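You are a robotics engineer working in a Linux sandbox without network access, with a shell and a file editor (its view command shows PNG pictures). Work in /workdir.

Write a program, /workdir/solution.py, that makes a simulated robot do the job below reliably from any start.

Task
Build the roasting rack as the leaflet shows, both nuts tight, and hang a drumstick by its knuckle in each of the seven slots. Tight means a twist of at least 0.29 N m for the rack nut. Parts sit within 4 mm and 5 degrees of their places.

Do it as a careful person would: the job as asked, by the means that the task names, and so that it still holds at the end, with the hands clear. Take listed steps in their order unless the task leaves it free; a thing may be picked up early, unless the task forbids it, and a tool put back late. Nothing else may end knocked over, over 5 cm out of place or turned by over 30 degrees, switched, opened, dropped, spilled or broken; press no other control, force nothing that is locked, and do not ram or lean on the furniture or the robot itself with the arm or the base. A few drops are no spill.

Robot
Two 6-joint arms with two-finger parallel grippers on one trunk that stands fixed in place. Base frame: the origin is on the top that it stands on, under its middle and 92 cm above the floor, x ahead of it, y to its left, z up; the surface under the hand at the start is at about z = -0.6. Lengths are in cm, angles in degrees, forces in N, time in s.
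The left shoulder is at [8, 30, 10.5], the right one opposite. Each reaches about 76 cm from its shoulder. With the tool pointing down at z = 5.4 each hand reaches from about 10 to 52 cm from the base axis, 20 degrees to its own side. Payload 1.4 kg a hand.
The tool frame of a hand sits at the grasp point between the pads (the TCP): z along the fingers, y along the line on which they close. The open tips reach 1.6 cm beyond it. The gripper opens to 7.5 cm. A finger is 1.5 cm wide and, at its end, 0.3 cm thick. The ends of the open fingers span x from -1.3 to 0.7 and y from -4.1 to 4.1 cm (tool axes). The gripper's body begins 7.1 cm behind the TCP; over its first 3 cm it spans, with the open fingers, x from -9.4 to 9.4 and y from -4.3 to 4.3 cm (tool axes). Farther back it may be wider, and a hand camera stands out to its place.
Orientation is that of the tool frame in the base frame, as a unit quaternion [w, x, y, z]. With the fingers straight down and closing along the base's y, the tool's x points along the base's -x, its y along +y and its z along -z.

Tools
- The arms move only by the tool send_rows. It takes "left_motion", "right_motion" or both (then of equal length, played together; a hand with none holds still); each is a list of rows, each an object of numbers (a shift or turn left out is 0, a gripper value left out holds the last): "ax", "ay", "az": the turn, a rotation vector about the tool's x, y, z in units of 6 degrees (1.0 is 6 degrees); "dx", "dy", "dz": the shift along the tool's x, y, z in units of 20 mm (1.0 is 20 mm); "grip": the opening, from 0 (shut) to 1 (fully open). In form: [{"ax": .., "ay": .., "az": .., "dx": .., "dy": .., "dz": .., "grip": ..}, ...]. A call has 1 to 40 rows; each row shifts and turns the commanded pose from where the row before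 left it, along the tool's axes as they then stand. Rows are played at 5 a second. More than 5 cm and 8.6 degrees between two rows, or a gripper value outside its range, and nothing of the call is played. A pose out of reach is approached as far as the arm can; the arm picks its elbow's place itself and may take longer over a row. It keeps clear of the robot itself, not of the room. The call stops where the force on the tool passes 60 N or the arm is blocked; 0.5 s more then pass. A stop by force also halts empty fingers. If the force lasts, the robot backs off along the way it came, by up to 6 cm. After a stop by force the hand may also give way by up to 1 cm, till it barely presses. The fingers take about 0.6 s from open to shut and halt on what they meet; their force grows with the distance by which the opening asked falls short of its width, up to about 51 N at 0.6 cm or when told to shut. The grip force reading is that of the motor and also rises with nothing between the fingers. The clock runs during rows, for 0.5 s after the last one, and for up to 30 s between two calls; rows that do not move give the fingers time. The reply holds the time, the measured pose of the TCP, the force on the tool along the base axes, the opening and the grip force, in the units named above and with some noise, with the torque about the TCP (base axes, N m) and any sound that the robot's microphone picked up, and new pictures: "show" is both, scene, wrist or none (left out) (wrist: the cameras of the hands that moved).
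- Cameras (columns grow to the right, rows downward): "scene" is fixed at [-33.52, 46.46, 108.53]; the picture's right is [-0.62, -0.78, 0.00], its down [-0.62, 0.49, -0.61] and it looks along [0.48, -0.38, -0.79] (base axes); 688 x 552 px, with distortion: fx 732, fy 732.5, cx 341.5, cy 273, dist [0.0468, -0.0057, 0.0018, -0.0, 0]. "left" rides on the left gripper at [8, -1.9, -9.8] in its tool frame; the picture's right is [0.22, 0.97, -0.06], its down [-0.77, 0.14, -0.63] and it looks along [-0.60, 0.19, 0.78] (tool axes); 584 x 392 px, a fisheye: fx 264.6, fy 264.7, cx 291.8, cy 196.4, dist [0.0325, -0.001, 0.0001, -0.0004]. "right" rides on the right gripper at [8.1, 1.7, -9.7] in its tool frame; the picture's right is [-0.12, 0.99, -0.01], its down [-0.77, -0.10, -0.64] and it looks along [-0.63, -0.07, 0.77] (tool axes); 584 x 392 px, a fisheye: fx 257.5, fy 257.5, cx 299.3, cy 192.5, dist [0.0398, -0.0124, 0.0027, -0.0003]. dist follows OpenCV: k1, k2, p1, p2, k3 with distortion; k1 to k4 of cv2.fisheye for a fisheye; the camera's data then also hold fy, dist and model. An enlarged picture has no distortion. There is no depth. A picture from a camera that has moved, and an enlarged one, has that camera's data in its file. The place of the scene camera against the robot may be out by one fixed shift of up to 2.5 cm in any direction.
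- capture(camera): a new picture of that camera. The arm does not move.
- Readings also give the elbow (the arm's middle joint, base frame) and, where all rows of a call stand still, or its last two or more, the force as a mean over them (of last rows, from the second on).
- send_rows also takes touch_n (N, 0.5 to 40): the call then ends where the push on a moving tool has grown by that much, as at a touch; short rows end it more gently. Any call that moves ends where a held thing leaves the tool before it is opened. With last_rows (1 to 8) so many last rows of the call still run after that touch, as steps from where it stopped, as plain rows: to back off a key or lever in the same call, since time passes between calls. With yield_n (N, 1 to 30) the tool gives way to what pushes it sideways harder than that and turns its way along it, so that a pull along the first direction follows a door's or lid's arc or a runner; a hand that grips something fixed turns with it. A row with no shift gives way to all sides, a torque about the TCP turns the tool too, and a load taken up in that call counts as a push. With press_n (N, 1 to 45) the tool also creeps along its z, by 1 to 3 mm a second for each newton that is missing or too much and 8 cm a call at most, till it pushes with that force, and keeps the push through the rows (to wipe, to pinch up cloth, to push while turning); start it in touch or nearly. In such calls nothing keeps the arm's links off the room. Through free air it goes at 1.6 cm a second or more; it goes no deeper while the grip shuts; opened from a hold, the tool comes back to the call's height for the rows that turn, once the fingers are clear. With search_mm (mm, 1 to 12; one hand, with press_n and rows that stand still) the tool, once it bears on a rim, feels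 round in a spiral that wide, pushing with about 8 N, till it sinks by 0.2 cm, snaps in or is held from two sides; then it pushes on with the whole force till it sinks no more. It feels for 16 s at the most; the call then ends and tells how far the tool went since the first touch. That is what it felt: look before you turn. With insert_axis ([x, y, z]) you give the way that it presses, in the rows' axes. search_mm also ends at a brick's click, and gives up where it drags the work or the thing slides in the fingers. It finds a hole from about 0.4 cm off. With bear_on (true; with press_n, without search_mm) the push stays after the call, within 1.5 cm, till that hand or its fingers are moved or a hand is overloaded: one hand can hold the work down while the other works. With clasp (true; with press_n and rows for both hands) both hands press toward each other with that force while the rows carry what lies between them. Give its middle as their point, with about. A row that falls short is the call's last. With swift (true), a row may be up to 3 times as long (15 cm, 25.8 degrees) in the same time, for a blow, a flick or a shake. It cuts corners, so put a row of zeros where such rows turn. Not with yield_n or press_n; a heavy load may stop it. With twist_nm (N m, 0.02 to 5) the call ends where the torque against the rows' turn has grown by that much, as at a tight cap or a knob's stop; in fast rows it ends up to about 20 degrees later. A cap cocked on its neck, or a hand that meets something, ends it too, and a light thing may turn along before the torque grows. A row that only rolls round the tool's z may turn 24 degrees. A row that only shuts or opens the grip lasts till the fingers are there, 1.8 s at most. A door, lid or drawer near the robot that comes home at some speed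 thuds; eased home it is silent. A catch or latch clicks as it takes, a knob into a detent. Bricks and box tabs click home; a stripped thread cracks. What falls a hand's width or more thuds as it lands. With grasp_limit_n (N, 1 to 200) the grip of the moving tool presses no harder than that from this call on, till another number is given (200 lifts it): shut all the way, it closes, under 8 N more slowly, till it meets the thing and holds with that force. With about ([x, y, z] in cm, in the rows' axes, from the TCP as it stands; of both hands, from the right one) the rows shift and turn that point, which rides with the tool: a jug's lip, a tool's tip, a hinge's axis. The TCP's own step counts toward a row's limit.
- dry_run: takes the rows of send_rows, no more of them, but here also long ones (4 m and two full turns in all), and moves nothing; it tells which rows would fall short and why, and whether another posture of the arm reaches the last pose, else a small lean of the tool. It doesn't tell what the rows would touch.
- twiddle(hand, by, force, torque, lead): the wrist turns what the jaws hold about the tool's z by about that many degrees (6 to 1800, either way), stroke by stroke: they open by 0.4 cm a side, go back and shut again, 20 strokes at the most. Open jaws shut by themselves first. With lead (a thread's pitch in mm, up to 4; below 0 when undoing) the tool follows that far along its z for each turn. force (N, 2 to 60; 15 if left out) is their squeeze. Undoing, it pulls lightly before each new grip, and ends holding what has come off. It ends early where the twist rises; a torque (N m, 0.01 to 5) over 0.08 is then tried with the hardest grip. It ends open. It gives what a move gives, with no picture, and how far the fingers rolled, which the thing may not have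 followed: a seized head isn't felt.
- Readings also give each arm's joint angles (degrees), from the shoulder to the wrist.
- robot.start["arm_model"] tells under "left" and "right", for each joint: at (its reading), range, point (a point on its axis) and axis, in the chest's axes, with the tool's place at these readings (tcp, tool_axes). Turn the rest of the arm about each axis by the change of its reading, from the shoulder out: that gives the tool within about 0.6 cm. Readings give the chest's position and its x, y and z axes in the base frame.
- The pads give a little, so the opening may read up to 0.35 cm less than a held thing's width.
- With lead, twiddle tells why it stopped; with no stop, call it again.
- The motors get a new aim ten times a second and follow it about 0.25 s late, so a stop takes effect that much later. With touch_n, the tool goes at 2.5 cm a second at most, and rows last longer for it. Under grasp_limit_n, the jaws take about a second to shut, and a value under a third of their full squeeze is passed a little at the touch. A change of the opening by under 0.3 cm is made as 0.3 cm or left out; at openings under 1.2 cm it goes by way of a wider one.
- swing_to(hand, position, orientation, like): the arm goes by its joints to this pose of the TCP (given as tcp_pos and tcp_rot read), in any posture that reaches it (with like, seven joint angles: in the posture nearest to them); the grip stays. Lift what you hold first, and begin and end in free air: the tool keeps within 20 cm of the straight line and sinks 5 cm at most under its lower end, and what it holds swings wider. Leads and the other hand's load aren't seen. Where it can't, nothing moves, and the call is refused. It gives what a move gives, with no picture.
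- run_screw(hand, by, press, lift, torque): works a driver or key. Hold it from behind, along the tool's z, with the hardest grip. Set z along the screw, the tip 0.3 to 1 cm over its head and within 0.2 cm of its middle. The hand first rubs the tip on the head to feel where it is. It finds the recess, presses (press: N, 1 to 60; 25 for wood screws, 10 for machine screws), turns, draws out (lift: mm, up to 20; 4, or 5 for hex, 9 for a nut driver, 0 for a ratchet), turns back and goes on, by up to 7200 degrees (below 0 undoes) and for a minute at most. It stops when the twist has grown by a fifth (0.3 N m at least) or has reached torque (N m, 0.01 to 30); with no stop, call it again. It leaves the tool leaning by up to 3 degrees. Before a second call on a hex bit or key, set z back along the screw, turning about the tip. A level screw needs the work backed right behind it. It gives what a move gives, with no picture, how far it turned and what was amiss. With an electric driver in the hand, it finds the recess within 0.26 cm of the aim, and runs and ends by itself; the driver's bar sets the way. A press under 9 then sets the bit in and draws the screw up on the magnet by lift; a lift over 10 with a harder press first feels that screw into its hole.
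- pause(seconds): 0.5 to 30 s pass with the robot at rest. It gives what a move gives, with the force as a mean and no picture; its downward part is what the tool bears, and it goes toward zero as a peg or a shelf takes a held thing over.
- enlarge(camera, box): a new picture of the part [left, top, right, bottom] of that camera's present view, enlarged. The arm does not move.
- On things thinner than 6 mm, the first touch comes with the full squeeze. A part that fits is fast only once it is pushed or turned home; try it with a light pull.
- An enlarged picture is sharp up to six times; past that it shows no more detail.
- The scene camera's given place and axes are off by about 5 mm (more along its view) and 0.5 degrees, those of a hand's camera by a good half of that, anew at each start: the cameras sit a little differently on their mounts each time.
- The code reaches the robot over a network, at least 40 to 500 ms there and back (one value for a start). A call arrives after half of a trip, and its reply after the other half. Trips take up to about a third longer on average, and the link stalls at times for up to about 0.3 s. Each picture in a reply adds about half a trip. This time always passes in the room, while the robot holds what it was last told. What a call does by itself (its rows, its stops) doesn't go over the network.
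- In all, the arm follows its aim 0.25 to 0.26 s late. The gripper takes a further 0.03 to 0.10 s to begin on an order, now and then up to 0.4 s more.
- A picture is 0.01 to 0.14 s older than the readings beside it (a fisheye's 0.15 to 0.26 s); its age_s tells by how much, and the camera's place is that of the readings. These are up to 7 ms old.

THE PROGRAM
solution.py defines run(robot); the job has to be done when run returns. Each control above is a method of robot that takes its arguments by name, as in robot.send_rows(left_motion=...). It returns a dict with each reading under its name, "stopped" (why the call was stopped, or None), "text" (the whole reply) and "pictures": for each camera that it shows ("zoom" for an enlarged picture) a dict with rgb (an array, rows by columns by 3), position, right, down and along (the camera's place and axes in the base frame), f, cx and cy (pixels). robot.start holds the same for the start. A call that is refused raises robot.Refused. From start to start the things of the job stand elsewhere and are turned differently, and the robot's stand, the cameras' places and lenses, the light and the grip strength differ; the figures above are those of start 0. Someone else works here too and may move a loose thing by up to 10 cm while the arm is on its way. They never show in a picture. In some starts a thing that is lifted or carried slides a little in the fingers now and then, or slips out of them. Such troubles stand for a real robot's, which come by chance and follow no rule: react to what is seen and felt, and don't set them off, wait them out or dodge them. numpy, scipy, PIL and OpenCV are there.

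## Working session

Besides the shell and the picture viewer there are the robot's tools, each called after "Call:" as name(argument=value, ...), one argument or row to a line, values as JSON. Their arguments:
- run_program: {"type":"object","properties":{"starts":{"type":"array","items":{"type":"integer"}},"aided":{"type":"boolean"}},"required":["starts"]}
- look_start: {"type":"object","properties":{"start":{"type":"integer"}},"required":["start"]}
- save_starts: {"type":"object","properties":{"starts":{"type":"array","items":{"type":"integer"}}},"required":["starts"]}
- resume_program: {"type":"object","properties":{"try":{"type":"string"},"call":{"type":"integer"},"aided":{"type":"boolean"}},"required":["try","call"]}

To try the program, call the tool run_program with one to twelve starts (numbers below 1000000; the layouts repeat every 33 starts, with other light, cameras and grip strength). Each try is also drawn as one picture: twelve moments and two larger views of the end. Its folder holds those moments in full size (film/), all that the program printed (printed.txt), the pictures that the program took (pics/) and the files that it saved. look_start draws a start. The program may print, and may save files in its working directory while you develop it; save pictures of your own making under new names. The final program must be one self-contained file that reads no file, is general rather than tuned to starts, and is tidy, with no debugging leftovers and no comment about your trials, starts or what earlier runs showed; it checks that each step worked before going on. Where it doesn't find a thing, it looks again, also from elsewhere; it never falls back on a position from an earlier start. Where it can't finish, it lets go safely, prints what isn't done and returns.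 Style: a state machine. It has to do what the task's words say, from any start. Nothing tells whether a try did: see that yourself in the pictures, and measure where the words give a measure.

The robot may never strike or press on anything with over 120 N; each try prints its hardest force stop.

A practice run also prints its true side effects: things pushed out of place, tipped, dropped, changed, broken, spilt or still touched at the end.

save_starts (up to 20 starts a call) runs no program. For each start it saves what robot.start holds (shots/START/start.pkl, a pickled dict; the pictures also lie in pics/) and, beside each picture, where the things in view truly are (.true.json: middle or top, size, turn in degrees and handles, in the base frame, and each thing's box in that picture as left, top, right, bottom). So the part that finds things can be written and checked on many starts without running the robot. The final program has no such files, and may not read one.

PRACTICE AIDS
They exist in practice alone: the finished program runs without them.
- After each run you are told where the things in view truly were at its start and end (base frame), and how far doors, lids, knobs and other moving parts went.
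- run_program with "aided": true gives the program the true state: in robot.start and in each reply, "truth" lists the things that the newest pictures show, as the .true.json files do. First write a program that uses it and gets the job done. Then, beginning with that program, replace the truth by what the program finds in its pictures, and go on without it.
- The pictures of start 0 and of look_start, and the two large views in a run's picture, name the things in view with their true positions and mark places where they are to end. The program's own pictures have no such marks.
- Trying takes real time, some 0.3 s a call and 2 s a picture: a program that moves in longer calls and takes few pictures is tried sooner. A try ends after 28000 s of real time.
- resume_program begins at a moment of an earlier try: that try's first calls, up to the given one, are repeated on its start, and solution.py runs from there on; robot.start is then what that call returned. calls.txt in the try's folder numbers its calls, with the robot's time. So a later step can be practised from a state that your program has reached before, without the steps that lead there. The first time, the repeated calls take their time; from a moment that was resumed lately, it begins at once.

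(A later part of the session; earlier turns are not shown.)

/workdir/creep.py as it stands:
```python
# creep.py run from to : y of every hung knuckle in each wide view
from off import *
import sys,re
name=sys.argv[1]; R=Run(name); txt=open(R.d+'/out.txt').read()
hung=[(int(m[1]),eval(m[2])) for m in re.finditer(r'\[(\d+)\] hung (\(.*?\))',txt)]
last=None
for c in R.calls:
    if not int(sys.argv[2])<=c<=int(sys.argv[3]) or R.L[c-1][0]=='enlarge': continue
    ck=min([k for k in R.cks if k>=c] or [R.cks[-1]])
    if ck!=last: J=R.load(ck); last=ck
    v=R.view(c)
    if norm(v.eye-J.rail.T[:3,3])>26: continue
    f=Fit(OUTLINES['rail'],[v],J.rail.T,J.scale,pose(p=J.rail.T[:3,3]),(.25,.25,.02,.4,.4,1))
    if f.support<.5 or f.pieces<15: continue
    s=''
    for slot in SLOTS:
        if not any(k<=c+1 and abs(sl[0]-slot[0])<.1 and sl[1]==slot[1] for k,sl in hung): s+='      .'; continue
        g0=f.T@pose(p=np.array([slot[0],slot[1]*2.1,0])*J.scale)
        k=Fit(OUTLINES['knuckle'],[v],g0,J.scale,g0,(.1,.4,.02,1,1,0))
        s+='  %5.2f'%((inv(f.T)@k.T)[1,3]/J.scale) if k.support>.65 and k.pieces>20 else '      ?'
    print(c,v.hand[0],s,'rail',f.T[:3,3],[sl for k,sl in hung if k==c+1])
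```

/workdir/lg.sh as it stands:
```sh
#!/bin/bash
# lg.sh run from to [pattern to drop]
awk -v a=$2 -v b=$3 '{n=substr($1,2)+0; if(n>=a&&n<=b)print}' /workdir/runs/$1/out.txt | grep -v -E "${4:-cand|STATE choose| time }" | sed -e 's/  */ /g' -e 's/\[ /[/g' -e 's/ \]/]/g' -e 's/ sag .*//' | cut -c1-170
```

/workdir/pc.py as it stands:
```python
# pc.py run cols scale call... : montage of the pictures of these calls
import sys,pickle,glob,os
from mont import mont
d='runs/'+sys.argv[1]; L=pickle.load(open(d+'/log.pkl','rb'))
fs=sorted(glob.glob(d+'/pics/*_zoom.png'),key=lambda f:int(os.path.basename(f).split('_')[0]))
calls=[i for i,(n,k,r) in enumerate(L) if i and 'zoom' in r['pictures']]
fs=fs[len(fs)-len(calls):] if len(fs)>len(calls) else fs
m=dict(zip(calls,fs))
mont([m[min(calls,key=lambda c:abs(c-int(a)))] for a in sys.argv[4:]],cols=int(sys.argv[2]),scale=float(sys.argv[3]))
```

Call:
run_program(
  starts=[83,98,84,92,95,97,86,90,99,67],
)

```text
start 83: the program ran to its end; ended at 1848 s after 1116 calls; force stops 0; side effects: none; picture: runs/035_start83/film.png
truly, at the start (base frame, cm): drip tray middle [19.8, -14.3, 0.6], turned -79.0 degrees; rack post middle [33.3, -1.9, 7.1], turned 93.0 degrees; rack post middle [34.4, -24.0, 7.1], turned 93.0 degrees; slotted rail middle [41.1, -12.8, 1.2], turned 92.0 degrees; chicken drumstick middle [15.7, 8.1, 1.5], turned 4.0 degrees; chicken drumstick middle [22.1, 10.1, 1.5], turned 11.0 degrees; chicken drumstick middle [30.0, 13.1, 1.5], turned -174.0 degrees; chicken drumstick middle [21.5, -42.5, 1.5], turned -175.0 degrees; chicken drumstick middle [32.3, -41.8, 1.5], turned -151.0 degrees; chicken drumstick middle [37.5, -39.2, 1.5], turned 36.0 degrees; chicken drumstick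 middle [47.3, -38.7, 1.5], turned 1.0 degrees; rack nut middle [35.2, -6.3, 0.7], turned 158.0 degrees; rack nut middle [35.6, -17.5, 0.7], turned 39.0 degrees; kettle middle [31.9, 35.2, 10.5], turned -77.0 degrees; kettle lid middle [31.4, 37.9, 20.6], turned to -0.0 degrees (shut 0.0, open 82.0); long chicken board middle [34.4, -41.0, -0.5], turned -87.0 degrees
truly, at the end (base frame, cm): drip tray middle [19.8, -14.3, 0.6], turned -80.0 degrees; rack post middle [17.7, -2.9, 6.7], turned 96.0 degrees; slotted rail middle [19.7, -14.5, 12.6], turned -80.0 degrees; chicken drumstick middle [20.8, -8.7, 8.4], turned 98.0 degrees; chicken drumstick middle [19.6, -23.0, 8.3], turned -94.0 degrees; chicken drumstick middle [18.2, -11.9, 8.4], turned 103.0 degrees; chicken drumstick middle [22.6, -19.7, 8.3], turned 85.0 degrees; chicken drumstick middle [21.7, -14.1, 8.3], turned -95.0 degrees; chicken drumstick middle [18.5, -17.5, 8.3], turned 115.0 degrees; chicken drumstick middle [16.4, -6.6, 8.3], turned 145.0 degrees; rack nut middle [17.7, -2.9, 13.6], turned 172.0 degrees; rack nut middle [21.9, -25.8, 13.6], turned 8.0 degrees; kettle lid middle [31.4, 37.9, 20.6], turned to -0.0 degrees (shut 0.0, open 82.0); kettle middle [31.9, 35.2, 10.5], turned -77.0 degrees; kettle switch middle [23.0, 30.8, 2.9], turned to 0.0 degrees (shut 0.0, open 14.0); long chicken board middle [34.4, -41.0, -0.5], turned -87.0 degrees
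truly, parts that move: kettle lid turns from 0 (shut) to 82 (open) degrees: -0 at the start, -0 to -0 on the way, -0 at the end; kettle switch turns from 0 (shut) to 14 (open) degrees: 0 at the start, 0 to 0 on the way, 0 at the end; front left burner knob turns from 0 (shut) to 180 (open) degrees: 0 at the start, 0 to 0 on the way, 0 at the end
fit_nut: the post is not where it was
hang_drumstick: stopped in row 2 (right hand): the held thing left the tool; the commanded pose is now the measured one
Done: the rack is built and loaded.

start 98: the program ran to its end; ended at 2303 s after 1458 calls; force stops 0; side effects: none; picture: runs/035_start98/film.png
truly, at the start (base frame, cm): drip tray middle [21.5, -32.5, 1.0], turned -97.0 degrees; rack post middle [34.6, -22.6, 8.1], turned 92.0 degrees; rack post middle [35.4, -46.6, 8.1], turned 92.0 degrees; slotted rail middle [43.2, -34.7, 1.7], turned -101.0 degrees; chicken drumstick middle [22.2, -6.5, 2.0], turned -3.0 degrees; chicken drumstick middle [28.3, -6.8, 2.0], turned -4.0 degrees; chicken drumstick middle [35.8, -5.6, 2.0], turned -33.0 degrees; chicken drumstick middle [17.8, -58.8, 1.9], turned 2.0 degrees; chicken drumstick middle [25.1, -58.5, 1.9], turned 2.0 degrees; chicken drumstick middle [32.3, -58.2, 1.9], turned 2.0 degrees; chicken drumstick middle [39.6, -58.0, 1.9], turned 2.0 degrees; rack nut middle [34.9, -29.7, 1.2], turned -180.0 degrees; rack nut middle [34.6, -33.8, 1.2], turned 43.0 degrees; rack parts board middle [39.7, -34.4, 0.9], turned -88.0 degrees; kettle lid middle [45.8, 16.9, 20.9], turned to -0.0 degrees (shut 0.0, open 82.0); kettle middle [45.3, 14.1, 10.8], turned -99.0 degrees
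truly, at the end (base frame, cm): drip tray middle [21.5, -32.5, 1.0], turned -97.0 degrees; rack post middle [20.0, -45.1, 7.7], turned 81.0 degrees; rack post middle [23.0, -20.0, 7.7], turned 83.0 degrees; slotted rail middle [21.4, -32.4, 14.1], turned -97.0 degrees; chicken drumstick middle [20.6, -23.2, 9.4], turned 38.0 degrees; chicken drumstick middle [23.2, -32.7, 9.5], turned -82.0 degrees; chicken drumstick middle [24.1, -26.7, 9.5], turned -111.0 degrees; chicken drumstick middle [19.1, -35.2, 9.4], turned 67.0 degrees; chicken drumstick middle [22.6, -38.7, 9.5], turned 98.0 degrees; chicken drumstick middle [19.6, -29.2, 9.4], turned 98.0 degrees; chicken drumstick middle [18.4, -41.3, 9.4], turned 98.0 degrees; rack nut middle [19.9, -45.1, 15.2], turned 180.0 degrees; rack nut middle [23.0, -20.0, 15.2], turned -102.0 degrees; kettle lid middle [45.8, 16.9, 20.9], turned to -0.0 degrees (shut 0.0, open 82.0); kettle switch middle [35.4, 13.3, 3.2], turned to 0.0 degrees (shut 0.0, open 14.0); kettle middle [45.3, 14.1, 10.8], turned -99.0 degrees
truly, parts that move: kettle lid turns from 0 (shut) to 82 (open) degrees: -0 at the start, -0 to -0 on the way, -0 at the end; kettle switch turns from 0 (shut) to 14 (open) degrees: 0 at the start, 0 to 0 on the way, 0 at the end; front left burner knob turns from 0 (shut) to 180 (open) degrees: 0 at the start, 0 to 0 on the way, 0 at the end; back left burner knob turns from 0 (shut) to 180 (open) degrees: 0 at the start, 0 to 0 on the way, 0 at the end
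stand_post: the post does not go in
fit_nut: stopped in row 7 (right hand): the held thing left the tool; the commanded pose is now the measured one
hang_drumstick: the drumstick does not go into its slot
hang_drumstick: a pose is out of reach
hang_drumstick: the drumstick is not where it was
Done: the rack is built and loaded.

start 84: the program ran to its end; ended at 1588 s after 1010 calls; force stops 0; side effects: none; picture: runs/035_start84/film.png
truly, at the start (base frame, cm): drip tray middle [19.2, -4.7, 1.2], turned -92.0 degrees; rack post middle [36.1, 3.7, 8.1], turned 76.0 degrees; rack post middle [34.3, -17.1, 8.1], turned 177.0 degrees; slotted rail middle [43.5, -5.8, 1.8], turned 87.0 degrees; chicken drumstick middle [18.8, 18.3, 2.2], turned 179.0 degrees; chicken drumstick middle [26.0, 20.5, 2.2], turned -7.0 degrees; chicken drumstick middle [34.6, 18.5, 2.2], turned 9.0 degrees; chicken drumstick middle [18.7, -31.0, 2.1], turned -7.0 degrees; chicken drumstick middle [25.8, -31.9, 2.1], turned -7.0 degrees; chicken drumstick middle [32.9, -32.7, 2.1], turned -7.0 degrees; chicken drumstick middle [40.0, -33.7, 2.0], turned -7.0 degrees; rack nut middle [37.5, -1.3, 1.3], turned 142.0 degrees; rack nut middle [37.0, -8.5, 1.3], turned -41.0 degrees; long chicken board middle [28.6, -31.9, 0.0], turned -85.0 degrees; short chicken board middle [25.9, 19.3, 0.1], turned -92.0 degrees; kettle switch middle [33.9, 38.8, 3.4], turned to 0.0 degrees (shut 0.0, open 14.0)
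truly, at the end (base frame, cm): drip tray middle [19.3, -4.8, 1.2], turned -92.0 degrees; rack post middle [19.0, -17.2, 7.7], turned -3.0 degrees; rack post middle [19.8, 7.6, 7.7], turned -94.0 degrees; slotted rail middle [19.5, -4.9, 13.9], turned -92.0 degrees; chicken drumstick middle [21.6, 1.0, 9.4], turned -105.0 degrees; chicken drumstick middle [21.2, -4.9, 9.4], turned 74.0 degrees; chicken drumstick middle [18.0, 4.1, 9.4], turned -48.0 degrees; chicken drumstick middle [17.3, -13.6, 9.4], turned 102.0 degrees; chicken drumstick middle [17.6, -7.7, 9.4], turned 102.0 degrees; chicken drumstick middle [17.8, -1.8, 9.4], turned 152.0 degrees; chicken drumstick middle [21.1, -10.7, 9.4], turned 132.0 degrees; rack nut middle [19.1, -17.2, 15.0], turned -66.0 degrees; rack nut middle [19.9, 7.6, 15.0], turned 4.0 degrees; kettle lid middle [43.8, 43.7, 21.1], turned to -0.0 degrees (shut 0.0, open 82.0); kettle switch middle [33.9, 38.8, 3.4], turned to 0.0 degrees (shut 0.0, open 14.0); kettle middle [43.7, 40.9, 11.0], turned -92.0 degrees
truly, parts that move: kettle switch turns from 0 (shut) to 14 (open) degrees: 0 at the start, 0 to 0 on the way, 0 at the end; kettle lid turns from 0 (shut) to 82 (open) degrees: -0 at the start, -0 to -0 on the way, -0 at the end; front left burner knob turns from 0 (shut) to 180 (open) degrees: 0 at the start, 0 to 0 on the way, 0 at the end; top left unit drawer slides from 0 (shut) to 475 (open) mm: 0 at the start, 0 to 0 on the way, 0 at the end
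reseat_drumstick: stopped in row 1 (right hand): the held thing left the tool; the commanded pose is now the measured one
Done: the rack is built and loaded.

start 92: the simulator could not run this start; take another

start 95: the program ran to its end; ended at 1620 s after 999 calls; force stops 0; side effects: none; picture: runs/035_start95/film.png
truly, at the start (base frame, cm): drip tray middle [26.5, -7.2, 0.6], turned -82.0 degrees; rack post middle [38.3, 7.7, 7.0], turned 86.0 degrees; rack post middle [39.2, -9.8, 7.0], turned 96.0 degrees; slotted rail middle [46.4, -0.9, 1.3], turned -92.0 degrees; chicken drumstick middle [19.1, 15.1, 1.6], turned -155.0 degrees; chicken drumstick middle [25.9, 17.2, 1.6], turned 12.0 degrees; chicken drumstick middle [30.7, 18.7, 1.6], turned -156.0 degrees; chicken drumstick middle [28.3, -31.3, 1.6], turned 37.0 degrees; chicken drumstick middle [37.4, -30.1, 1.6], turned -1.0 degrees; chicken drumstick middle [42.5, -30.7, 1.6], turned 168.0 degrees; chicken drumstick middle [51.8, -24.4, 1.6], turned 25.0 degrees; rack nut middle [39.3, 3.1, 0.8], turned 32.0 degrees; rack nut middle [38.9, -5.1, 0.8], turned -134.0 degrees; long chicken board middle [40.4, -28.5, -0.4], turned -84.0 degrees; short chicken board middle [24.8, 18.9, -0.4], turned -77.0 degrees; kettle switch middle [27.8, 39.6, 3.0], turned to 0.0 degrees (shut 0.0, open 14.0)
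truly, at the end (base frame, cm): drip tray middle [26.3, -7.2, 0.6], turned -83.0 degrees; rack post middle [25.0, 4.1, 6.7], turned 3.0 degrees; rack post middle [27.6, -18.5, 6.7], turned 93.0 degrees; slotted rail middle [26.3, -7.3, 12.5], turned -84.0 degrees; chicken drumstick middle [19.1, 15.1, 1.6], turned -155.0 degrees; chicken drumstick middle [27.8, -7.1, 8.3], turned 83.0 degrees; chicken drumstick middle [28.2, -1.6, 8.3], turned -92.0 degrees; chicken drumstick middle [24.0, -4.7, 8.3], turned 111.0 degrees; chicken drumstick middle [25.0, -10.2, 8.3], turned 111.0 degrees; chicken drumstick middle [23.6, 0.7, 8.3], turned 111.0 degrees; rack nut middle [25.0, 4.1, 13.4], turned -101.0 degrees; rack nut middle [27.7, -18.5, 13.4], turned 33.0 degrees; short chicken board middle [24.8, 18.9, -0.4], turned -77.0 degrees; kettle lid middle [36.1, 46.8, 20.7], turned to -0.0 degrees (shut 0.0, open 82.0); kettle switch middle [27.8, 39.6, 3.0], turned to 0.0 degrees (shut 0.0, open 14.0); kettle middle [36.7, 44.1, 10.6], turned -77.0 degrees
truly, parts that move: kettle switch turns from 0 (shut) to 14 (open) degrees: 0 at the start, 0 to 0 on the way, 0 at the end; front left burner knob turns from 0 (shut) to 180 (open) degrees: 0 at the start, 0 to 0 on the way, 0 at the end; kettle lid turns from 0 (shut) to 82 (open) degrees: -0 at the start, -0 to -0 on the way, -0 at the end
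hang_drumstick: stopped in row 1 (left hand): the held thing left the tool; the commanded pose is now the measured one
hang_drumstick: the right arm fell short
hang_drumstick: the right arm fell short
hang_drumstick: the right arm fell short
hang_drumstick: the right arm fell short
hang_drumstick: the right arm fell short
hang_drumstick: the right arm fell short
hang_drumstick: the right arm fell short
hang_drumstick: the right arm fell short
hang_drumstick: the right arm fell short
CUT

start 97: the program ran to its end; ended at 2317 s after 1189 calls; force stops 0; side effects: none; picture: runs/035_start97/film.png
truly, at the start (base frame, cm): drip tray middle [27.2, -12.2, 1.0], turned -79.0 degrees; rack post middle [36.6, -3.6, 7.7], turned 107.0 degrees; rack post middle [43.0, -25.2, 7.7], turned 107.0 degrees; slotted rail middle [47.3, -11.9, 1.7], turned -75.0 degrees; chicken drumstick middle [21.0, 10.2, 1.9], turned -171.0 degrees; chicken drumstick middle [27.9, 11.3, 1.9], turned -171.0 degrees; chicken drumstick middle [34.8, 12.3, 1.9], turned -171.0 degrees; chicken drumstick middle [26.3, -39.5, 2.0], turned -1.0 degrees; chicken drumstick middle [32.6, -38.0, 2.0], turned 170.0 degrees; chicken drumstick middle [39.2, -37.3, 2.0], turned 180.0 degrees; chicken drumstick middle [47.7, -39.4, 2.0], turned -16.0 degrees; rack nut middle [39.4, -7.7, 1.2], turned -172.0 degrees; rack nut middle [41.3, -19.2, 1.2], turned -111.0 degrees; kettle switch middle [31.0, 29.9, 3.4], turned to 0.0 degrees (shut 0.0, open 14.0); kettle middle [40.2, 33.6, 10.9], turned -82.0 degrees; kettle lid middle [39.9, 36.4, 21.0], turned to -0.0 degrees (shut 0.0, open 82.0)
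truly, at the end (base frame, cm): drip tray middle [26.8, -12.2, 1.0], turned -80.0 degrees; rack post middle [28.8, -24.0, 7.3], turned 99.0 degrees; rack post middle [24.8, -0.5, 7.3], turned 98.0 degrees; slotted rail middle [26.8, -12.3, 13.3], turned -80.0 degrees; chicken drumstick middle [23.3, -4.2, 8.9], turned 85.0 degrees; chicken drumstick middle [26.6, -20.8, 9.0], turned 85.0 degrees; chicken drumstick middle [24.7, -15.5, 8.9], turned 115.0 degrees; chicken drumstick middle [14.3, -17.2, 1.2], turned 97.0 degrees; chicken drumstick middle [29.4, -11.9, 9.0], turned -76.0 degrees; chicken drumstick middle [24.4, -9.8, 8.9], turned 85.0 degrees; chicken drumstick middle [15.3, -22.2, 1.2], turned 93.0 degrees; rack nut middle [24.8, -0.5, 14.3], turned -170.0 degrees; rack nut middle [28.8, -24.0, 14.3], turned -18.0 degrees; kettle lid middle [39.9, 36.4, 21.0], turned to -0.0 degrees (shut 0.0, open 82.0); kettle middle [40.2, 33.6, 10.9], turned -82.0 degrees; kettle switch middle [31.0, 29.9, 3.4], turned to 0.0 degrees (shut 0.0, open 14.0)
truly, parts that move: kettle switch turns from 0 (shut) to 14 (open) degrees: 0 at the start, 0 to 0 on the way, 0 at the end; kettle lid turns from 0 (shut) to 82 (open) degrees: -0 at the start, -0 to -0 on the way, -0 at the end; front left burner knob turns from 0 (shut) to 180 (open) degrees: 0 at the start, 0 to 0 on the way, 0 at the end; top left unit drawer slides from 0 (shut) to 475 (open) mm: 0 at the start, 0 to 0 on the way, 0 at the end
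hang_drumstick: stopped in row 1 (right hand): the held thing left the tool; the commanded pose is now the measured one
hang_drumstick: the drumstick is not where it was
hang_drumstick: the right arm fell short
hang_drumstick: the right arm fell short
hang_drumstick: the right arm fell short
hang_drumstick: the right arm fell short
hang_drumstick: the right arm fell short
hang_drumstick: the right arm fell short
hang_drumstick: the right arm fell short
hang_drumstick: the right arm fell short
CUT

start 86: the program ran to its end; ended at 2097 s after 1172 calls; force stops 0; side effects: none; picture: runs/035_start86/film.png
truly, at the start (base frame, cm): drip tray middle [25.1, -8.7, 1.2], turned -81.0 degrees; rack post middle [39.0, 2.7, 8.0], turned 104.0 degrees; rack post middle [38.9, -15.6, 8.0], turned 9.0 degrees; slotted rail middle [46.4, -6.6, 1.9], turned -94.0 degrees; chicken drumstick middle [19.9, 15.6, 2.2], turned 15.0 degrees; chicken drumstick middle [26.7, 17.5, 2.2], turned 0.0 degrees; chicken drumstick middle [33.7, 19.2, 2.2], turned -14.0 degrees; chicken drumstick middle [24.9, -33.2, 2.2], turned 157.0 degrees; chicken drumstick middle [30.2, -31.9, 2.2], turned 170.0 degrees; chicken drumstick middle [38.6, -30.6, 2.2], turned -164.0 degrees; chicken drumstick middle [47.0, -30.0, 2.2], turned -163.0 degrees; rack nut middle [40.2, -0.5, 1.4], turned -143.0 degrees; rack nut middle [37.8, -12.3, 1.4], turned -34.0 degrees; long chicken board middle [35.0, -32.5, 0.2], turned -84.0 degrees; short chicken board middle [25.8, 17.4, 0.2], turned -88.0 degrees; kettle switch middle [30.6, 37.4, 3.6], turned to 0.0 degrees (shut 0.0, open 14.0)
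truly, at the end (base frame, cm): drip tray middle [25.1, -8.8, 1.2], turned -82.0 degrees; rack post middle [23.4, 3.1, 7.6], turned 98.0 degrees; rack post middle [26.9, -20.8, 7.6], turned 8.0 degrees; slotted rail middle [25.2, -8.9, 13.7], turned -81.0 degrees; chicken drumstick middle [26.1, -3.5, 9.3], turned 116.0 degrees; chicken drumstick middle [22.9, -6.2, 9.3], turned 79.0 degrees; chicken drumstick middle [22.2, -0.5, 9.3], turned 54.0 degrees; chicken drumstick middle [28.2, -14.3, 9.3], turned -67.0 degrees; chicken drumstick middle [26.8, -8.6, 9.3], turned -36.0 degrees; chicken drumstick middle [24.6, -17.7, 9.3], turned 97.0 degrees; chicken drumstick middle [23.7, -11.9, 9.3], turned 100.0 degrees; rack nut middle [23.4, 3.1, 14.7], turned -119.0 degrees; rack nut middle [26.9, -20.8, 14.7], turned -125.0 degrees; kettle lid middle [39.7, 43.5, 21.2], turned to -0.0 degrees (shut 0.0, open 82.0); kettle switch middle [30.6, 37.4, 3.6], turned to 0.0 degrees (shut 0.0, open 14.0); kettle middle [39.9, 40.7, 11.1], turned -84.0 degrees
truly, parts that move: kettle switch turns from 0 (shut) to 14 (open) degrees: 0 at the start, 0 to 0 on the way, 0 at the end; kettle lid turns from 0 (shut) to 82 (open) degrees: -0 at the start, -0 to -0 on the way, -0 at the end; front left burner knob turns from 0 (shut) to 180 (open) degrees: 0 at the start, 0 to 0 on the way, 0 at the end; dial turns from 0 (shut) to 355 (open) degrees: 0 at the start, 0 to 0 on the way, 0 at the end; back left burner knob turns from 0 (shut) to 180 (open) degrees: 0 at the start, 0 to 0 on the way, 0 at the end
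hang_drumstick: stopped in row 1 (right hand): the held thing left the tool; the commanded pose is now the measured one
Done: the rack is built and loaded.

start 90: the program ran to its end; ended at 2095 s after 1247 calls; force stops 0; side effects: the hand isn't clear of roast rail; picture: runs/035_start90/film.png
truly, at the start (base frame, cm): drip tray middle [28.2, -21.2, 0.5], turned -80.0 degrees; rack post middle [39.0, -7.2, 7.3], turned 102.0 degrees; rack post middle [45.7, -28.5, 7.3], turned 110.0 degrees; slotted rail middle [48.6, -17.1, 1.2], turned 105.0 degrees; chicken drumstick middle [22.7, 1.3, 1.5], turned 16.0 degrees; chicken drumstick middle [30.6, 3.8, 1.5], turned 19.0 degrees; chicken drumstick middle [37.2, 3.7, 1.5], turned 22.0 degrees; chicken drumstick middle [29.5, -44.8, 1.6], turned -170.0 degrees; chicken drumstick middle [37.6, -44.1, 1.6], turned -149.0 degrees; chicken drumstick middle [47.1, -43.3, 1.6], turned -171.0 degrees; chicken drumstick middle [53.8, -39.9, 1.6], turned 5.0 degrees; rack nut middle [40.1, -11.1, 0.7], turned 107.0 degrees; rack nut middle [42.9, -21.1, 0.7], turned -155.0 degrees; rack parts board middle [45.8, -17.4, 0.4], turned -78.0 degrees; long chicken board middle [42.3, -43.3, -0.5], turned -81.0 degrees; kettle lid middle [40.0, 31.2, 20.5], turned to -0.0 degrees (shut 0.0, open 82.0)
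truly, at the end (base frame, cm): drip tray middle [28.9, -20.7, 0.5], turned -76.0 degrees; rack post middle [31.8, -32.3, 6.9], turned 103.0 degrees; slotted rail middle [28.8, -20.6, 13.0], turned -75.0 degrees; chicken drumstick middle [24.6, -12.8, 8.6], turned 90.0 degrees; chicken drumstick middle [29.2, -29.5, 8.6], turned -90.0 degrees; chicken drumstick middle [27.8, -23.9, 8.6], turned 120.0 degrees; chicken drumstick middle [41.1, -28.8, 0.7], turned -161.0 degrees; chicken drumstick middle [30.5, -20.2, 8.6], turned 60.0 degrees; chicken drumstick middle [26.3, -18.3, 8.6], turned 120.0 degrees; chicken drumstick middle [30.2, -14.3, 8.6], turned 87.0 degrees; rack nut middle [31.8, -32.3, 14.0], turned 8.0 degrees; rack nut middle [25.8, -9.0, 14.0], turned -50.0 degrees; rack parts board middle [47.0, -16.7, 0.4], turned -72.0 degrees; kettle lid middle [40.0, 31.2, 20.5], turned to -0.0 degrees (shut 0.0, open 82.0); long chicken board middle [42.3, -43.3, -0.5], turned -81.0 degrees; kettle middle [40.5, 28.4, 10.4], turned -80.0 degrees
truly, parts that move: kettle lid turns from 0 (shut) to 82 (open) degrees: -0 at the start, -0 to -0 on the way, -0 at the end; kettle switch turns from 0 (shut) to 14 (open) degrees: 0 at the start, 0 to 0 on the way, 0 at the end; front left burner knob turns from 0 (shut) to 180 (open) degrees: 0 at the start, 0 to 0 on the way, 0 at the end
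hang_drumstick: the drumstick is not where it was
hang_drumstick: the drumstick is not where it was
hang_drumstick: the fingers have missed the knuckle
hang_drumstick: the fingers have missed the knuckle
hang_drumstick: the fingers have missed the knuckle
hang_drumstick: the fingers have missed the knuckle
hang_drumstick: the fingers have missed the knuckle
hang_drumstick: the fingers have missed the knuckle
hang_drumstick: the fingers have missed the knuckle
hang_drumstick: the fingers have missed the knuckle
CUT

start 99: the program ran to its end; ended at 1556 s after 1104 calls; force stops 0; side effects: none; picture: runs/035_start99/film.png
truly, at the start (base frame, cm): drip tray middle [19.9, 4.0, 0.8], turned -86.0 degrees; rack post middle [35.7, 14.2, 7.4], turned 99.0 degrees; rack post middle [40.1, -5.6, 7.4], turned 109.0 degrees; slotted rail middle [44.0, 5.9, 1.4], turned 98.0 degrees; chicken drumstick middle [19.0, 28.9, 1.7], turned -3.0 degrees; chicken drumstick middle [26.0, 29.9, 1.7], turned -157.0 degrees; chicken drumstick middle [33.1, 27.6, 1.7], turned -6.0 degrees; chicken drumstick middle [18.7, -21.8, 1.8], turned -28.0 degrees; chicken drumstick middle [27.4, -24.1, 1.8], turned 166.0 degrees; chicken drumstick middle [34.1, -22.9, 1.8], turned -168.0 degrees; chicken drumstick middle [42.5, -24.4, 1.8], turned -156.0 degrees; rack nut middle [35.1, 6.3, 1.0], turned -66.0 degrees; rack nut middle [36.4, 0.5, 1.0], turned 43.0 degrees; long chicken board middle [31.5, -22.6, -0.2], turned -93.0 degrees; short chicken board middle [26.0, 28.3, -0.3], turned -86.0 degrees; front left burner knob middle [26.5, -43.4, 0.1], turned to 0.0 degrees (shut 0.0, open 180.0)
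truly, at the end (base frame, cm): drip tray middle [20.0, 4.0, 0.8], turned -86.0 degrees; rack post middle [19.1, 15.8, 7.1], turned 1.0 degrees; rack post middle [20.8, -7.8, 7.1], turned 92.0 degrees; slotted rail middle [20.0, 3.9, 13.0], turned -86.0 degrees; chicken drumstick middle [21.7, 4.1, 8.7], turned 109.0 degrees; chicken drumstick middle [21.2, 9.6, 8.7], turned 79.0 degrees; chicken drumstick middle [17.6, 12.3, 8.7], turned 47.0 degrees; chicken drumstick middle [22.0, -1.6, 8.7], turned -71.0 degrees; chicken drumstick middle [18.5, 1.1, 8.7], turned 139.0 degrees; chicken drumstick middle [18.7, -4.6, 8.7], turned 120.0 degrees; chicken drumstick middle [18.1, 6.7, 8.7], turned 152.0 degrees; rack nut middle [19.1, 15.8, 14.0], turned 150.0 degrees; rack nut middle [20.8, -7.8, 14.0], turned -91.0 degrees; kettle lid middle [39.6, 53.9, 20.8], turned to -0.0 degrees (shut 0.0, open 82.0); kettle switch middle [30.3, 48.0, 3.2], turned to 0.0 degrees (shut 0.0, open 14.0); kettle middle [39.8, 51.1, 10.7], turned -86.0 degrees
truly, parts that move: front left burner knob turns from 0 (shut) to 180 (open) degrees: 0 at the start, 0 to 0 on the way, 0 at the end; kettle lid turns from 0 (shut) to 82 (open) degrees: -0 at the start, -0 to -0 on the way, -0 at the end; kettle switch turns from 0 (shut) to 14 (open) degrees: 0 at the start, 0 to 0 on the way, 0 at the end; back left burner knob turns from 0 (shut) to 180 (open) degrees: 0 at the start, 0 to 0 on the way, 0 at the end
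fit_nut: stopped in row 7 (left hand): the held thing left the tool; the commanded pose is now the measured one
Done: the rack is built and loaded.

start 67: the program ran to its end; ended at 362 s after 122 calls; force stops 0; side effects: none; picture: runs/035_start67/film.png
truly, at the start (base frame, cm): drip tray middle [22.8, -11.0, 0.7], turned -89.0 degrees; rack post middle [34.3, -5.2, 7.0], turned 111.0 degrees; rack post middle [37.2, -21.6, 7.0], turned 96.0 degrees; slotted rail middle [43.5, -11.1, 1.3], turned -89.0 degrees; chicken drumstick middle [19.9, 10.4, 1.6], turned -159.0 degrees; chicken drumstick middle [27.0, 11.2, 1.6], turned 168.0 degrees; chicken drumstick middle [35.1, 10.1, 1.6], turned -2.0 degrees; chicken drumstick middle [21.3, -37.0, 1.6], turned 4.0 degrees; chicken drumstick middle [28.2, -36.6, 1.6], turned 4.0 degrees; chicken drumstick middle [35.1, -36.1, 1.6], turned 4.0 degrees; chicken drumstick middle [42.0, -35.7, 1.6], turned 4.0 degrees; rack nut middle [34.5, -8.9, 0.8], turned 44.0 degrees; rack nut middle [33.4, -19.9, 0.1], turned -100.0 degrees; kettle switch middle [31.3, 31.4, 3.1], turned to 0.0 degrees (shut 0.0, open 14.0); kettle middle [40.9, 34.2, 10.6], turned -88.0 degrees; long chicken board middle [31.6, -36.4, -0.4], turned -86.0 degrees
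truly, at the end (base frame, cm): drip tray middle [22.8, -11.0, 0.7], turned -89.0 degrees; rack post middle [34.3, -5.2, 7.0], turned 111.0 degrees; rack post middle [37.2, -21.6, 7.0], turned 96.0 degrees; slotted rail middle [43.5, -11.1, 1.3], turned -89.0 degrees; chicken drumstick middle [19.9, 10.4, 1.6], turned -159.0 degrees; chicken drumstick middle [27.0, 11.2, 1.6], turned 168.0 degrees; chicken drumstick middle [35.1, 10.1, 1.6], turned -2.0 degrees; chicken drumstick middle [21.3, -37.0, 1.6], turned 4.0 degrees; chicken drumstick middle [28.2, -36.6, 1.6], turned 4.0 degrees; chicken drumstick middle [35.1, -36.1, 1.6], turned 4.0 degrees; chicken drumstick middle [42.0, -35.7, 1.6], turned 4.0 degrees; rack nut middle [34.5, -8.9, 0.8], turned 44.0 degrees; rack nut middle [33.4, -19.9, 0.1], turned -100.0 degrees; kettle lid middle [40.9, 37.0, 20.7], turned to -0.0 degrees (shut 0.0, open 82.0); kettle middle [40.9, 34.2, 10.6], turned -88.0 degrees; kettle switch middle [31.3, 31.4, 3.1], turned to 0.0 degrees (shut 0.0, open 14.0)
truly, parts that move: kettle switch turns from 0 (shut) to 14 (open) degrees: 0 at the start, 0 to 0 on the way, 0 at the end; kettle lid turns from 0 (shut) to 82 (open) degrees: -0 at the start, -0 to -0 on the way, -0 at the end; front left burner knob turns from 0 (shut) to 180 (open) degrees: 0 at the start, 0 to 0 on the way, 0 at the end
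Not done: 1 of 1 rail(s), 7 of 7 drumstick(s), 2 of 2 post(s), 2 of 2 nut(s)
```

```bash
cd /workdir; for s in 83 98 84 95 97 86 90 99; do echo $s $(grep -E "caught|hung|TROUBLE hang|TROUBLE reseat" runs/035_start$s/out.txt | awk '/caught/{printf "%s/%s ",$3,$4} /hung/{printf "; "} /TROUBLE/{printf "%sT ",$1}') | cut -c1-420; done
```

```text
83 -0.18/1.99 ; -0.05/0.00 ; -0.30/1.89 -0.32/1.89 -0.34/1.87 ; -0.53/1.93 [972]T 0.25/1.91 0.17/1.91 ; -0.01/1.89 ; ;
98 ; 0.09/2.29 ; [1009]T -0.07/2.22 ; [1064]T 0.45/0.00 0.48/0.00 0.52/0.00 ; [1110]T -0.03/2.29 ; 0.13/2.29 ; 0.77/2.29 0.46/2.29 0.39/2.29 ; 0.06/2.26 ; -0.22/2.26 ; -0.36/2.26 -0.03/2.26 ; -0.08/2.11 ; -0.06/2.15 ;
84 0.25/2.26 0.22/2.23 0.20/2.20 ; -0.24/2.26 ; -0.35/2.33 -0.34/2.33 -0.24/2.33 ; 0.09/2.08 ; 0.01/2.17 ; 0.38/2.20 0.43/2.20 0.59/2.20 ; 0.24/2.05 0.00/2.05 ; [991]T
95 -0.00/2.05 ; -0.12/2.08 ; -0.26/2.11 -0.27/2.11 -0.24/2.11 ; -0.36/2.05 -0.33/2.05 -0.22/2.03 ; 0.38/2.03 0.25/2.03 0.12/2.03 ; 0.20/1.76 [882]T [905]T [913]T [927]T [935]T [943]T [962]T [970]T [978]T [995]T
97 -0.15/2.05 ; -0.19/2.09 ; -0.11/2.20 ; -0.04/2.12 ; [881]T -0.45/2.16 -0.57/2.16 -0.15/2.16 ; -0.22/1.94 ; -0.34/2.02 -0.28/2.02 -0.11/2.02 ; [1114]T [1127]T [1140]T [1146]T [1152]T [1165]T [1170]T [1175]T [1188]T
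86 -0.16/2.21 ; -0.04/2.21 ; -0.16/2.11 ; -0.18/2.11 ; -0.13/0.00 ; [1020]T 0.10/0.00 ; 0.56/0.00 0.59/0.00 0.49/0.00 ; 0.33/0.00 0.40/0.00 0.40/0.00 ;
90 -0.12/2.20 ; -0.05/2.17 ; -0.05/2.20 ; -0.32/2.20 -0.35/2.20 -0.53/2.20 ; ; -0.24/0.00 ; [920]T [985]T [1036]T [1055]T [1092]T [1115]T [1150]T [1173]T [1210]T [1245]T
99 0.21/2.13 0.09/2.13 ; -0.15/2.11 ; 0.00/2.20 ; -0.07/2.13 ; 0.26/2.09 0.29/2.09 0.09/2.09 ; 0.67/2.11 0.20/2.11 ; 0.36/1.91 0.40/1.91 0.30/1.91 ;
```

```bash
cd /workdir; F='cand|STATE| time |miss|fit|open|slid|fetch|seen nut'; ./lg.sh 035_start95 840 906 "$F" | cut -c1-125; echo; ./lg.sh 035_start97 835 925 "$F" | cut -c1-125;  ./lg.sh 035_start97 1085 1128 "$F" | cut -c1-125
```

```text
[842] caught 0.12 2.03 7.90 tip 0.24
[846] hung (0.0, 1) [-0.08 1.37 -0.02]
[862] upright 25.57 slant -14.25 tilt 0.12 way 349.54 25 0.48 2.80 [-0.18 0.01 1.06]
[865] upright 25.56 slant -1.60 tilt 0.12 way 349.54 25 0.48 6.00 [-0.23 0.01 1.16]
[874] held 2.10 0.80 tip 0.42 [-0.26 0.05 1.16] at [-0.01 2.02 0.79]
[879] caught 0.20 1.76 3.90 tip 0.48
[882] TROUBLE hang_drumstick stopped in row 1 (left hand): the held thing left the tool; the commanded pose is now the measur
[898] seen drumstick (-5.8, 1) [-5.84 2.71 -0.08]
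[898] seen drumstick (0.0, 1) [-0.05 1.66 -0.08]
[898] seen drumstick (-2.9, -1) [-2.94 -2.15 0.03]
[898] seen drumstick (-8.7, -1) [-8.74 -1.91 0.01]
[898] seen drumstick (8.7, -1) [8.7 -2.29 0.07]
[898] seen drumstick (2.9, -1) [2.9 -1.71 -0.02]
[905] TROUBLE hang_drumstick the right arm fell short

[839] caught -0.04 2.12 2.00 tip 0.49
[843] hung (-8.7, -1) [-0.02 -2.26 0.02]
[862] upright 23.73 slant -6.10 tilt 0.12 way 8.22 25 0.53 2.00 [-0.34 0.05 0.98]
[865] upright 25.43 slant 2.77 tilt 0.13 way 8.22 25 0.53 5.70 [-0.25 0.05 0.96]
[876] held 2.20 0.97 tip 0.48 [-0.29 0.01 0.95] at [-0.01 2.04 1.02]
[881] TROUBLE hang_drumstick stopped in row 1 (right hand): the held thing left the tool; the commanded pose is now the measu
[898] seen drumstick (-2.9, -1) [-2.9 -1.94 0.05]
[898] seen drumstick (0.0, 1) [0.03 2.68 -0.04]
[919] seen drumstick None [-8.72 -2.26 0.01]
[1094] held 2.23 1.07 tip 0.58 [-0.33 0.01 0.72] at [-0.02 -1.67 1.25]
[1099] caught -0.34 2.02 5.70 tip 0.60
[1102] caught -0.28 2.02 6.70 tip 0.63
[1105] caught -0.11 2.02 6.50 tip 0.63
[1109] hung (-8.7, -1) [-0.05 -1.91 -0.]
[1114] TROUBLE hang_drumstick the drumstick is not where it was
[1122] adopt drumstick [9.46 -18.18 1.26] [-0.98 -0.15 -0.09] 0.41 0.63
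[1127] TROUBLE hang_drumstick the right arm fell short
```

```bash
cd /workdir && python jq.py 035_start97 874 884 | cut -c1-130; python jq.py 035_start95 874 885 | cut -c1-130; F='cand|STATE| time |miss|fit|open|slid|fetch|seen nut|upright'; ./lg.sh 035_start97 700 950 "$F" | cut -c1-100; python pc.py 035_start97 4 0.5 834 839 843 876 882 886 890 894
```

```text
874 r 1 q 39.5 -15.0 110.4 55.6 -4.9 -29.6 | c-q -0.6 -0.7 1.2 -1.1 0.4 0.8 | p 27.6 -11.3 16.7 | F 1 0 -0 tz 0.02 op 2.20  
877 r 1 q 39.4 -15.0 110.4 55.5 -4.9 -29.6 | c-q -0.5 -0.6 0.7 -0.9 0.3 0.6 | p 27.6 -11.3 16.7 | F -1 -1 -1 tz 0.01 op 2.20  
878 r 1 q 39.4 -14.9 110.3 55.4 -4.9 -29.6 | c-q -0.5 -0.7 0.7 -0.7 0.4 0.6 | p 27.6 -11.3 16.7 | F -0 0 1 tz -0.01 op 3.10 G3.1 
879 r 1 q 39.2 -15.1 110.2 55.6 -5.4 -29.6 | c-q -0.4 -0.5 0.8 -0.9 0.8 0.7 | p 27.7 -11.5 16.8 | F 1 0 1 tz -0.01 op 0.07 G0.0 st
882 r 1 q 39.3 -15.1 110.2 55.6 -5.4 -29.5 | c-q -0.0 0.0 -0.0 0.0 -0.0 -0.1 | p 27.7 -11.5 16.8 | F 1 -1 -0 tz 0.01 op 1.66 G1.7 
883 r 6 q 39.0 -13.5 100.2 63.6 -5.5 -29.0 | c-q -0.3 0.2 -0.6 0.3 0.4 0.3 | p 27.9 -11.6 20.7 | F -1 -2 -2 tz -0.02 op 1.66  
884 r 6 q 57.1 -0.2 70.2 77.0 -13.3 -40.5 | c-q 0.2 0.8 -1.3 0.8 -0.4 -0.3 | p 24.9 -2.6 28.7 | F -0 -4 -4 tz 0.05 op 1.66  
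875 l 1 q -60.4 21.6 73.1 76.7 23.0 45.4 | c-q 0.1 -0.5 -0.3 -0.1 0.0 -0.1 | p 27.5 -0.6 14.9 | F -0 1 -2 tz 0.00 op 2.10  
876 l 1 q -60.5 21.6 73.2 76.6 23.1 45.4 | c-q 0.1 -0.4 -0.4 0.0 -0.0 -0.1 | p 27.5 -0.6 14.9 | F 0 2 -1 tz 0.03 op 3.01 G3.0 
877 l 1 q -60.4 21.5 73.2 76.5 23.2 45.5 | c-q 0.1 -0.3 -0.4 0.0 -0.2 -0.2 | p 27.5 -0.5 14.9 | F -0 1 0 tz 0.02 op 1.76 G0.0 
880 l 1 q -60.7 21.0 73.2 76.7 23.3 45.6 | c-q 0.0 -0.4 -0.5 0.4 0.0 0.2 | p 27.4 -0.5 15.2 | F 1 -2 -0 tz 0.04 op 0.00  stopped i
883 l 1 q -60.6 21.1 73.1 76.8 23.3 45.7 | c-q -0.1 -0.1 0.1 -0.1 -0.1 -0.0 | p 27.4 -0.5 15.2 | F -0 -1 -0 tz 0.01 op 1.60 G1.6 
884 l 6 q -60.4 23.1 60.3 86.7 23.4 45.5 | c-q 0.1 1.0 -1.3 0.9 -0.0 -0.1 | p 27.5 -0.4 19.5 | F -2 3 -2 tz 0.01 op 1.60  
885 r 3 q -35.0 -18.8 82.4 86.7 -0.5 0.1 | c-q 0.0 -0.7 1.1 -0.9 0.2 -0.0 | p 23.0 -42.1 28.7 | F 0 -0 2 tz -0.03 op 3.34  
[707] held 2.23 1.18 tip 0.52 [-0.07 0.02 0.56] at [0.04 -1.69 1.26]
[712] caught -0.15 2.05 6.10 tip 0.51
[716] hung (-2.9, -1) [-0.03 -1.74 -0.02]
[750] held 2.20 0.99 tip 0.52 [0.13 -0.01 0.52] at [0.07 -1.75 1.12]
[755] caught -0.19 2.09 6.90 tip 0.53
[759] hung (2.9, -1) [-0.02 -1.71 -0.01]
[791] held 2.20 0.91 tip 0.32 [0.3 0.02 0.5] at [0.03 -1.75 0.88]
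[796] caught -0.11 2.20 4.70 tip 0.26
[800] hung (8.7, -1) [-0. -1.85 -0.]
[834] held 2.20 0.94 tip 0.48 [0.26 -0.02 0.72] at [-0. -1.68 0.99]
[839] caught -0.04 2.12 2.00 tip 0.49
[843] hung (-8.7, -1) [-0.02 -2.26 0.02]
[876] held 2.20 0.97 tip 0.48 [-0.29 0.01 0.95] at [-0.01 2.04 1.02]
[881] TROUBLE hang_drumstick stopped in row 1 (right hand): the held thing left the tool; the comman
[898] seen drumstick (-2.9, -1) [-2.9 -1.94 0.05]
[898] seen drumstick (0.0, 1) [0.03 2.68 -0.04]
[919] seen drumstick None [-8.72 -2.26 0.01]
[941] seen drumstick None [2.88 -1.71 0.03]
```

View /tmp/m.png

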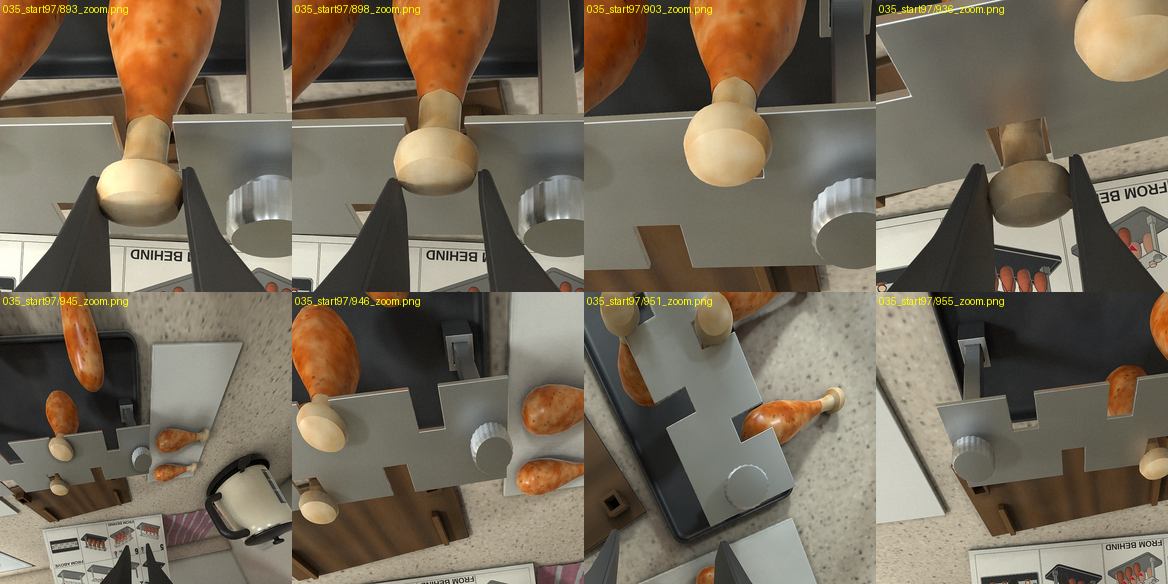

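```bash
cd /workdir && timeout 500 python creep.py 035_start97 790 890 2>&1 | cut -c1-90
```

```text
790 r       .  -1.79  -1.72      .      .      .      . rail [ 26.27 -13.1   13.91] []
795 r       .  -1.79  -1.88      .      .      .      . rail [ 26.26 -13.1   13.91] []
799 r       .  -1.85  -2.15  -1.90      .      .      . rail [ 26.3  -13.13  13.92] [(8.7,
818 r       .      ?      ?      ?      .      .      . rail [ 26.38 -13.14  13.9 ] []
821 r       .  -1.65  -2.00  -1.79      .      .      . rail [ 26.2  -13.18  13.9 ] []
824 r       .  -1.70  -2.06      ?      .      .      . rail [ 26.22 -13.17  13.9 ] []
833 r       .  -1.74  -2.13      ?      .      .      . rail [ 26.24 -13.12  13.89] []
838 r       .  -1.75  -2.23      ?      .      .      . rail [ 26.25 -13.17  13.9 ] []
842 r   -2.22  -1.83  -2.55      ?      .      .      . rail [ 26.27 -13.14  13.89] [(-8.7
864 r   -3.09  -1.95      ?      ?      .      .      . rail [ 26.35 -13.09  13.89] []
867 r   -2.99  -1.88      ?      ?      .      .      . rail [ 26.28 -13.11  13.9 ] []
875 r   -2.95  -1.80      ?      ?      .      .      . rail [ 26.21 -13.12  13.91] []
885 r       ?  -1.92      ?      ?      .      .      . rail [ 26.63 -13.05  13.88] []
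889 l       ?  -1.98      ?      ?      .      .      . rail [ 26.63 -13.03  13.88] []
```

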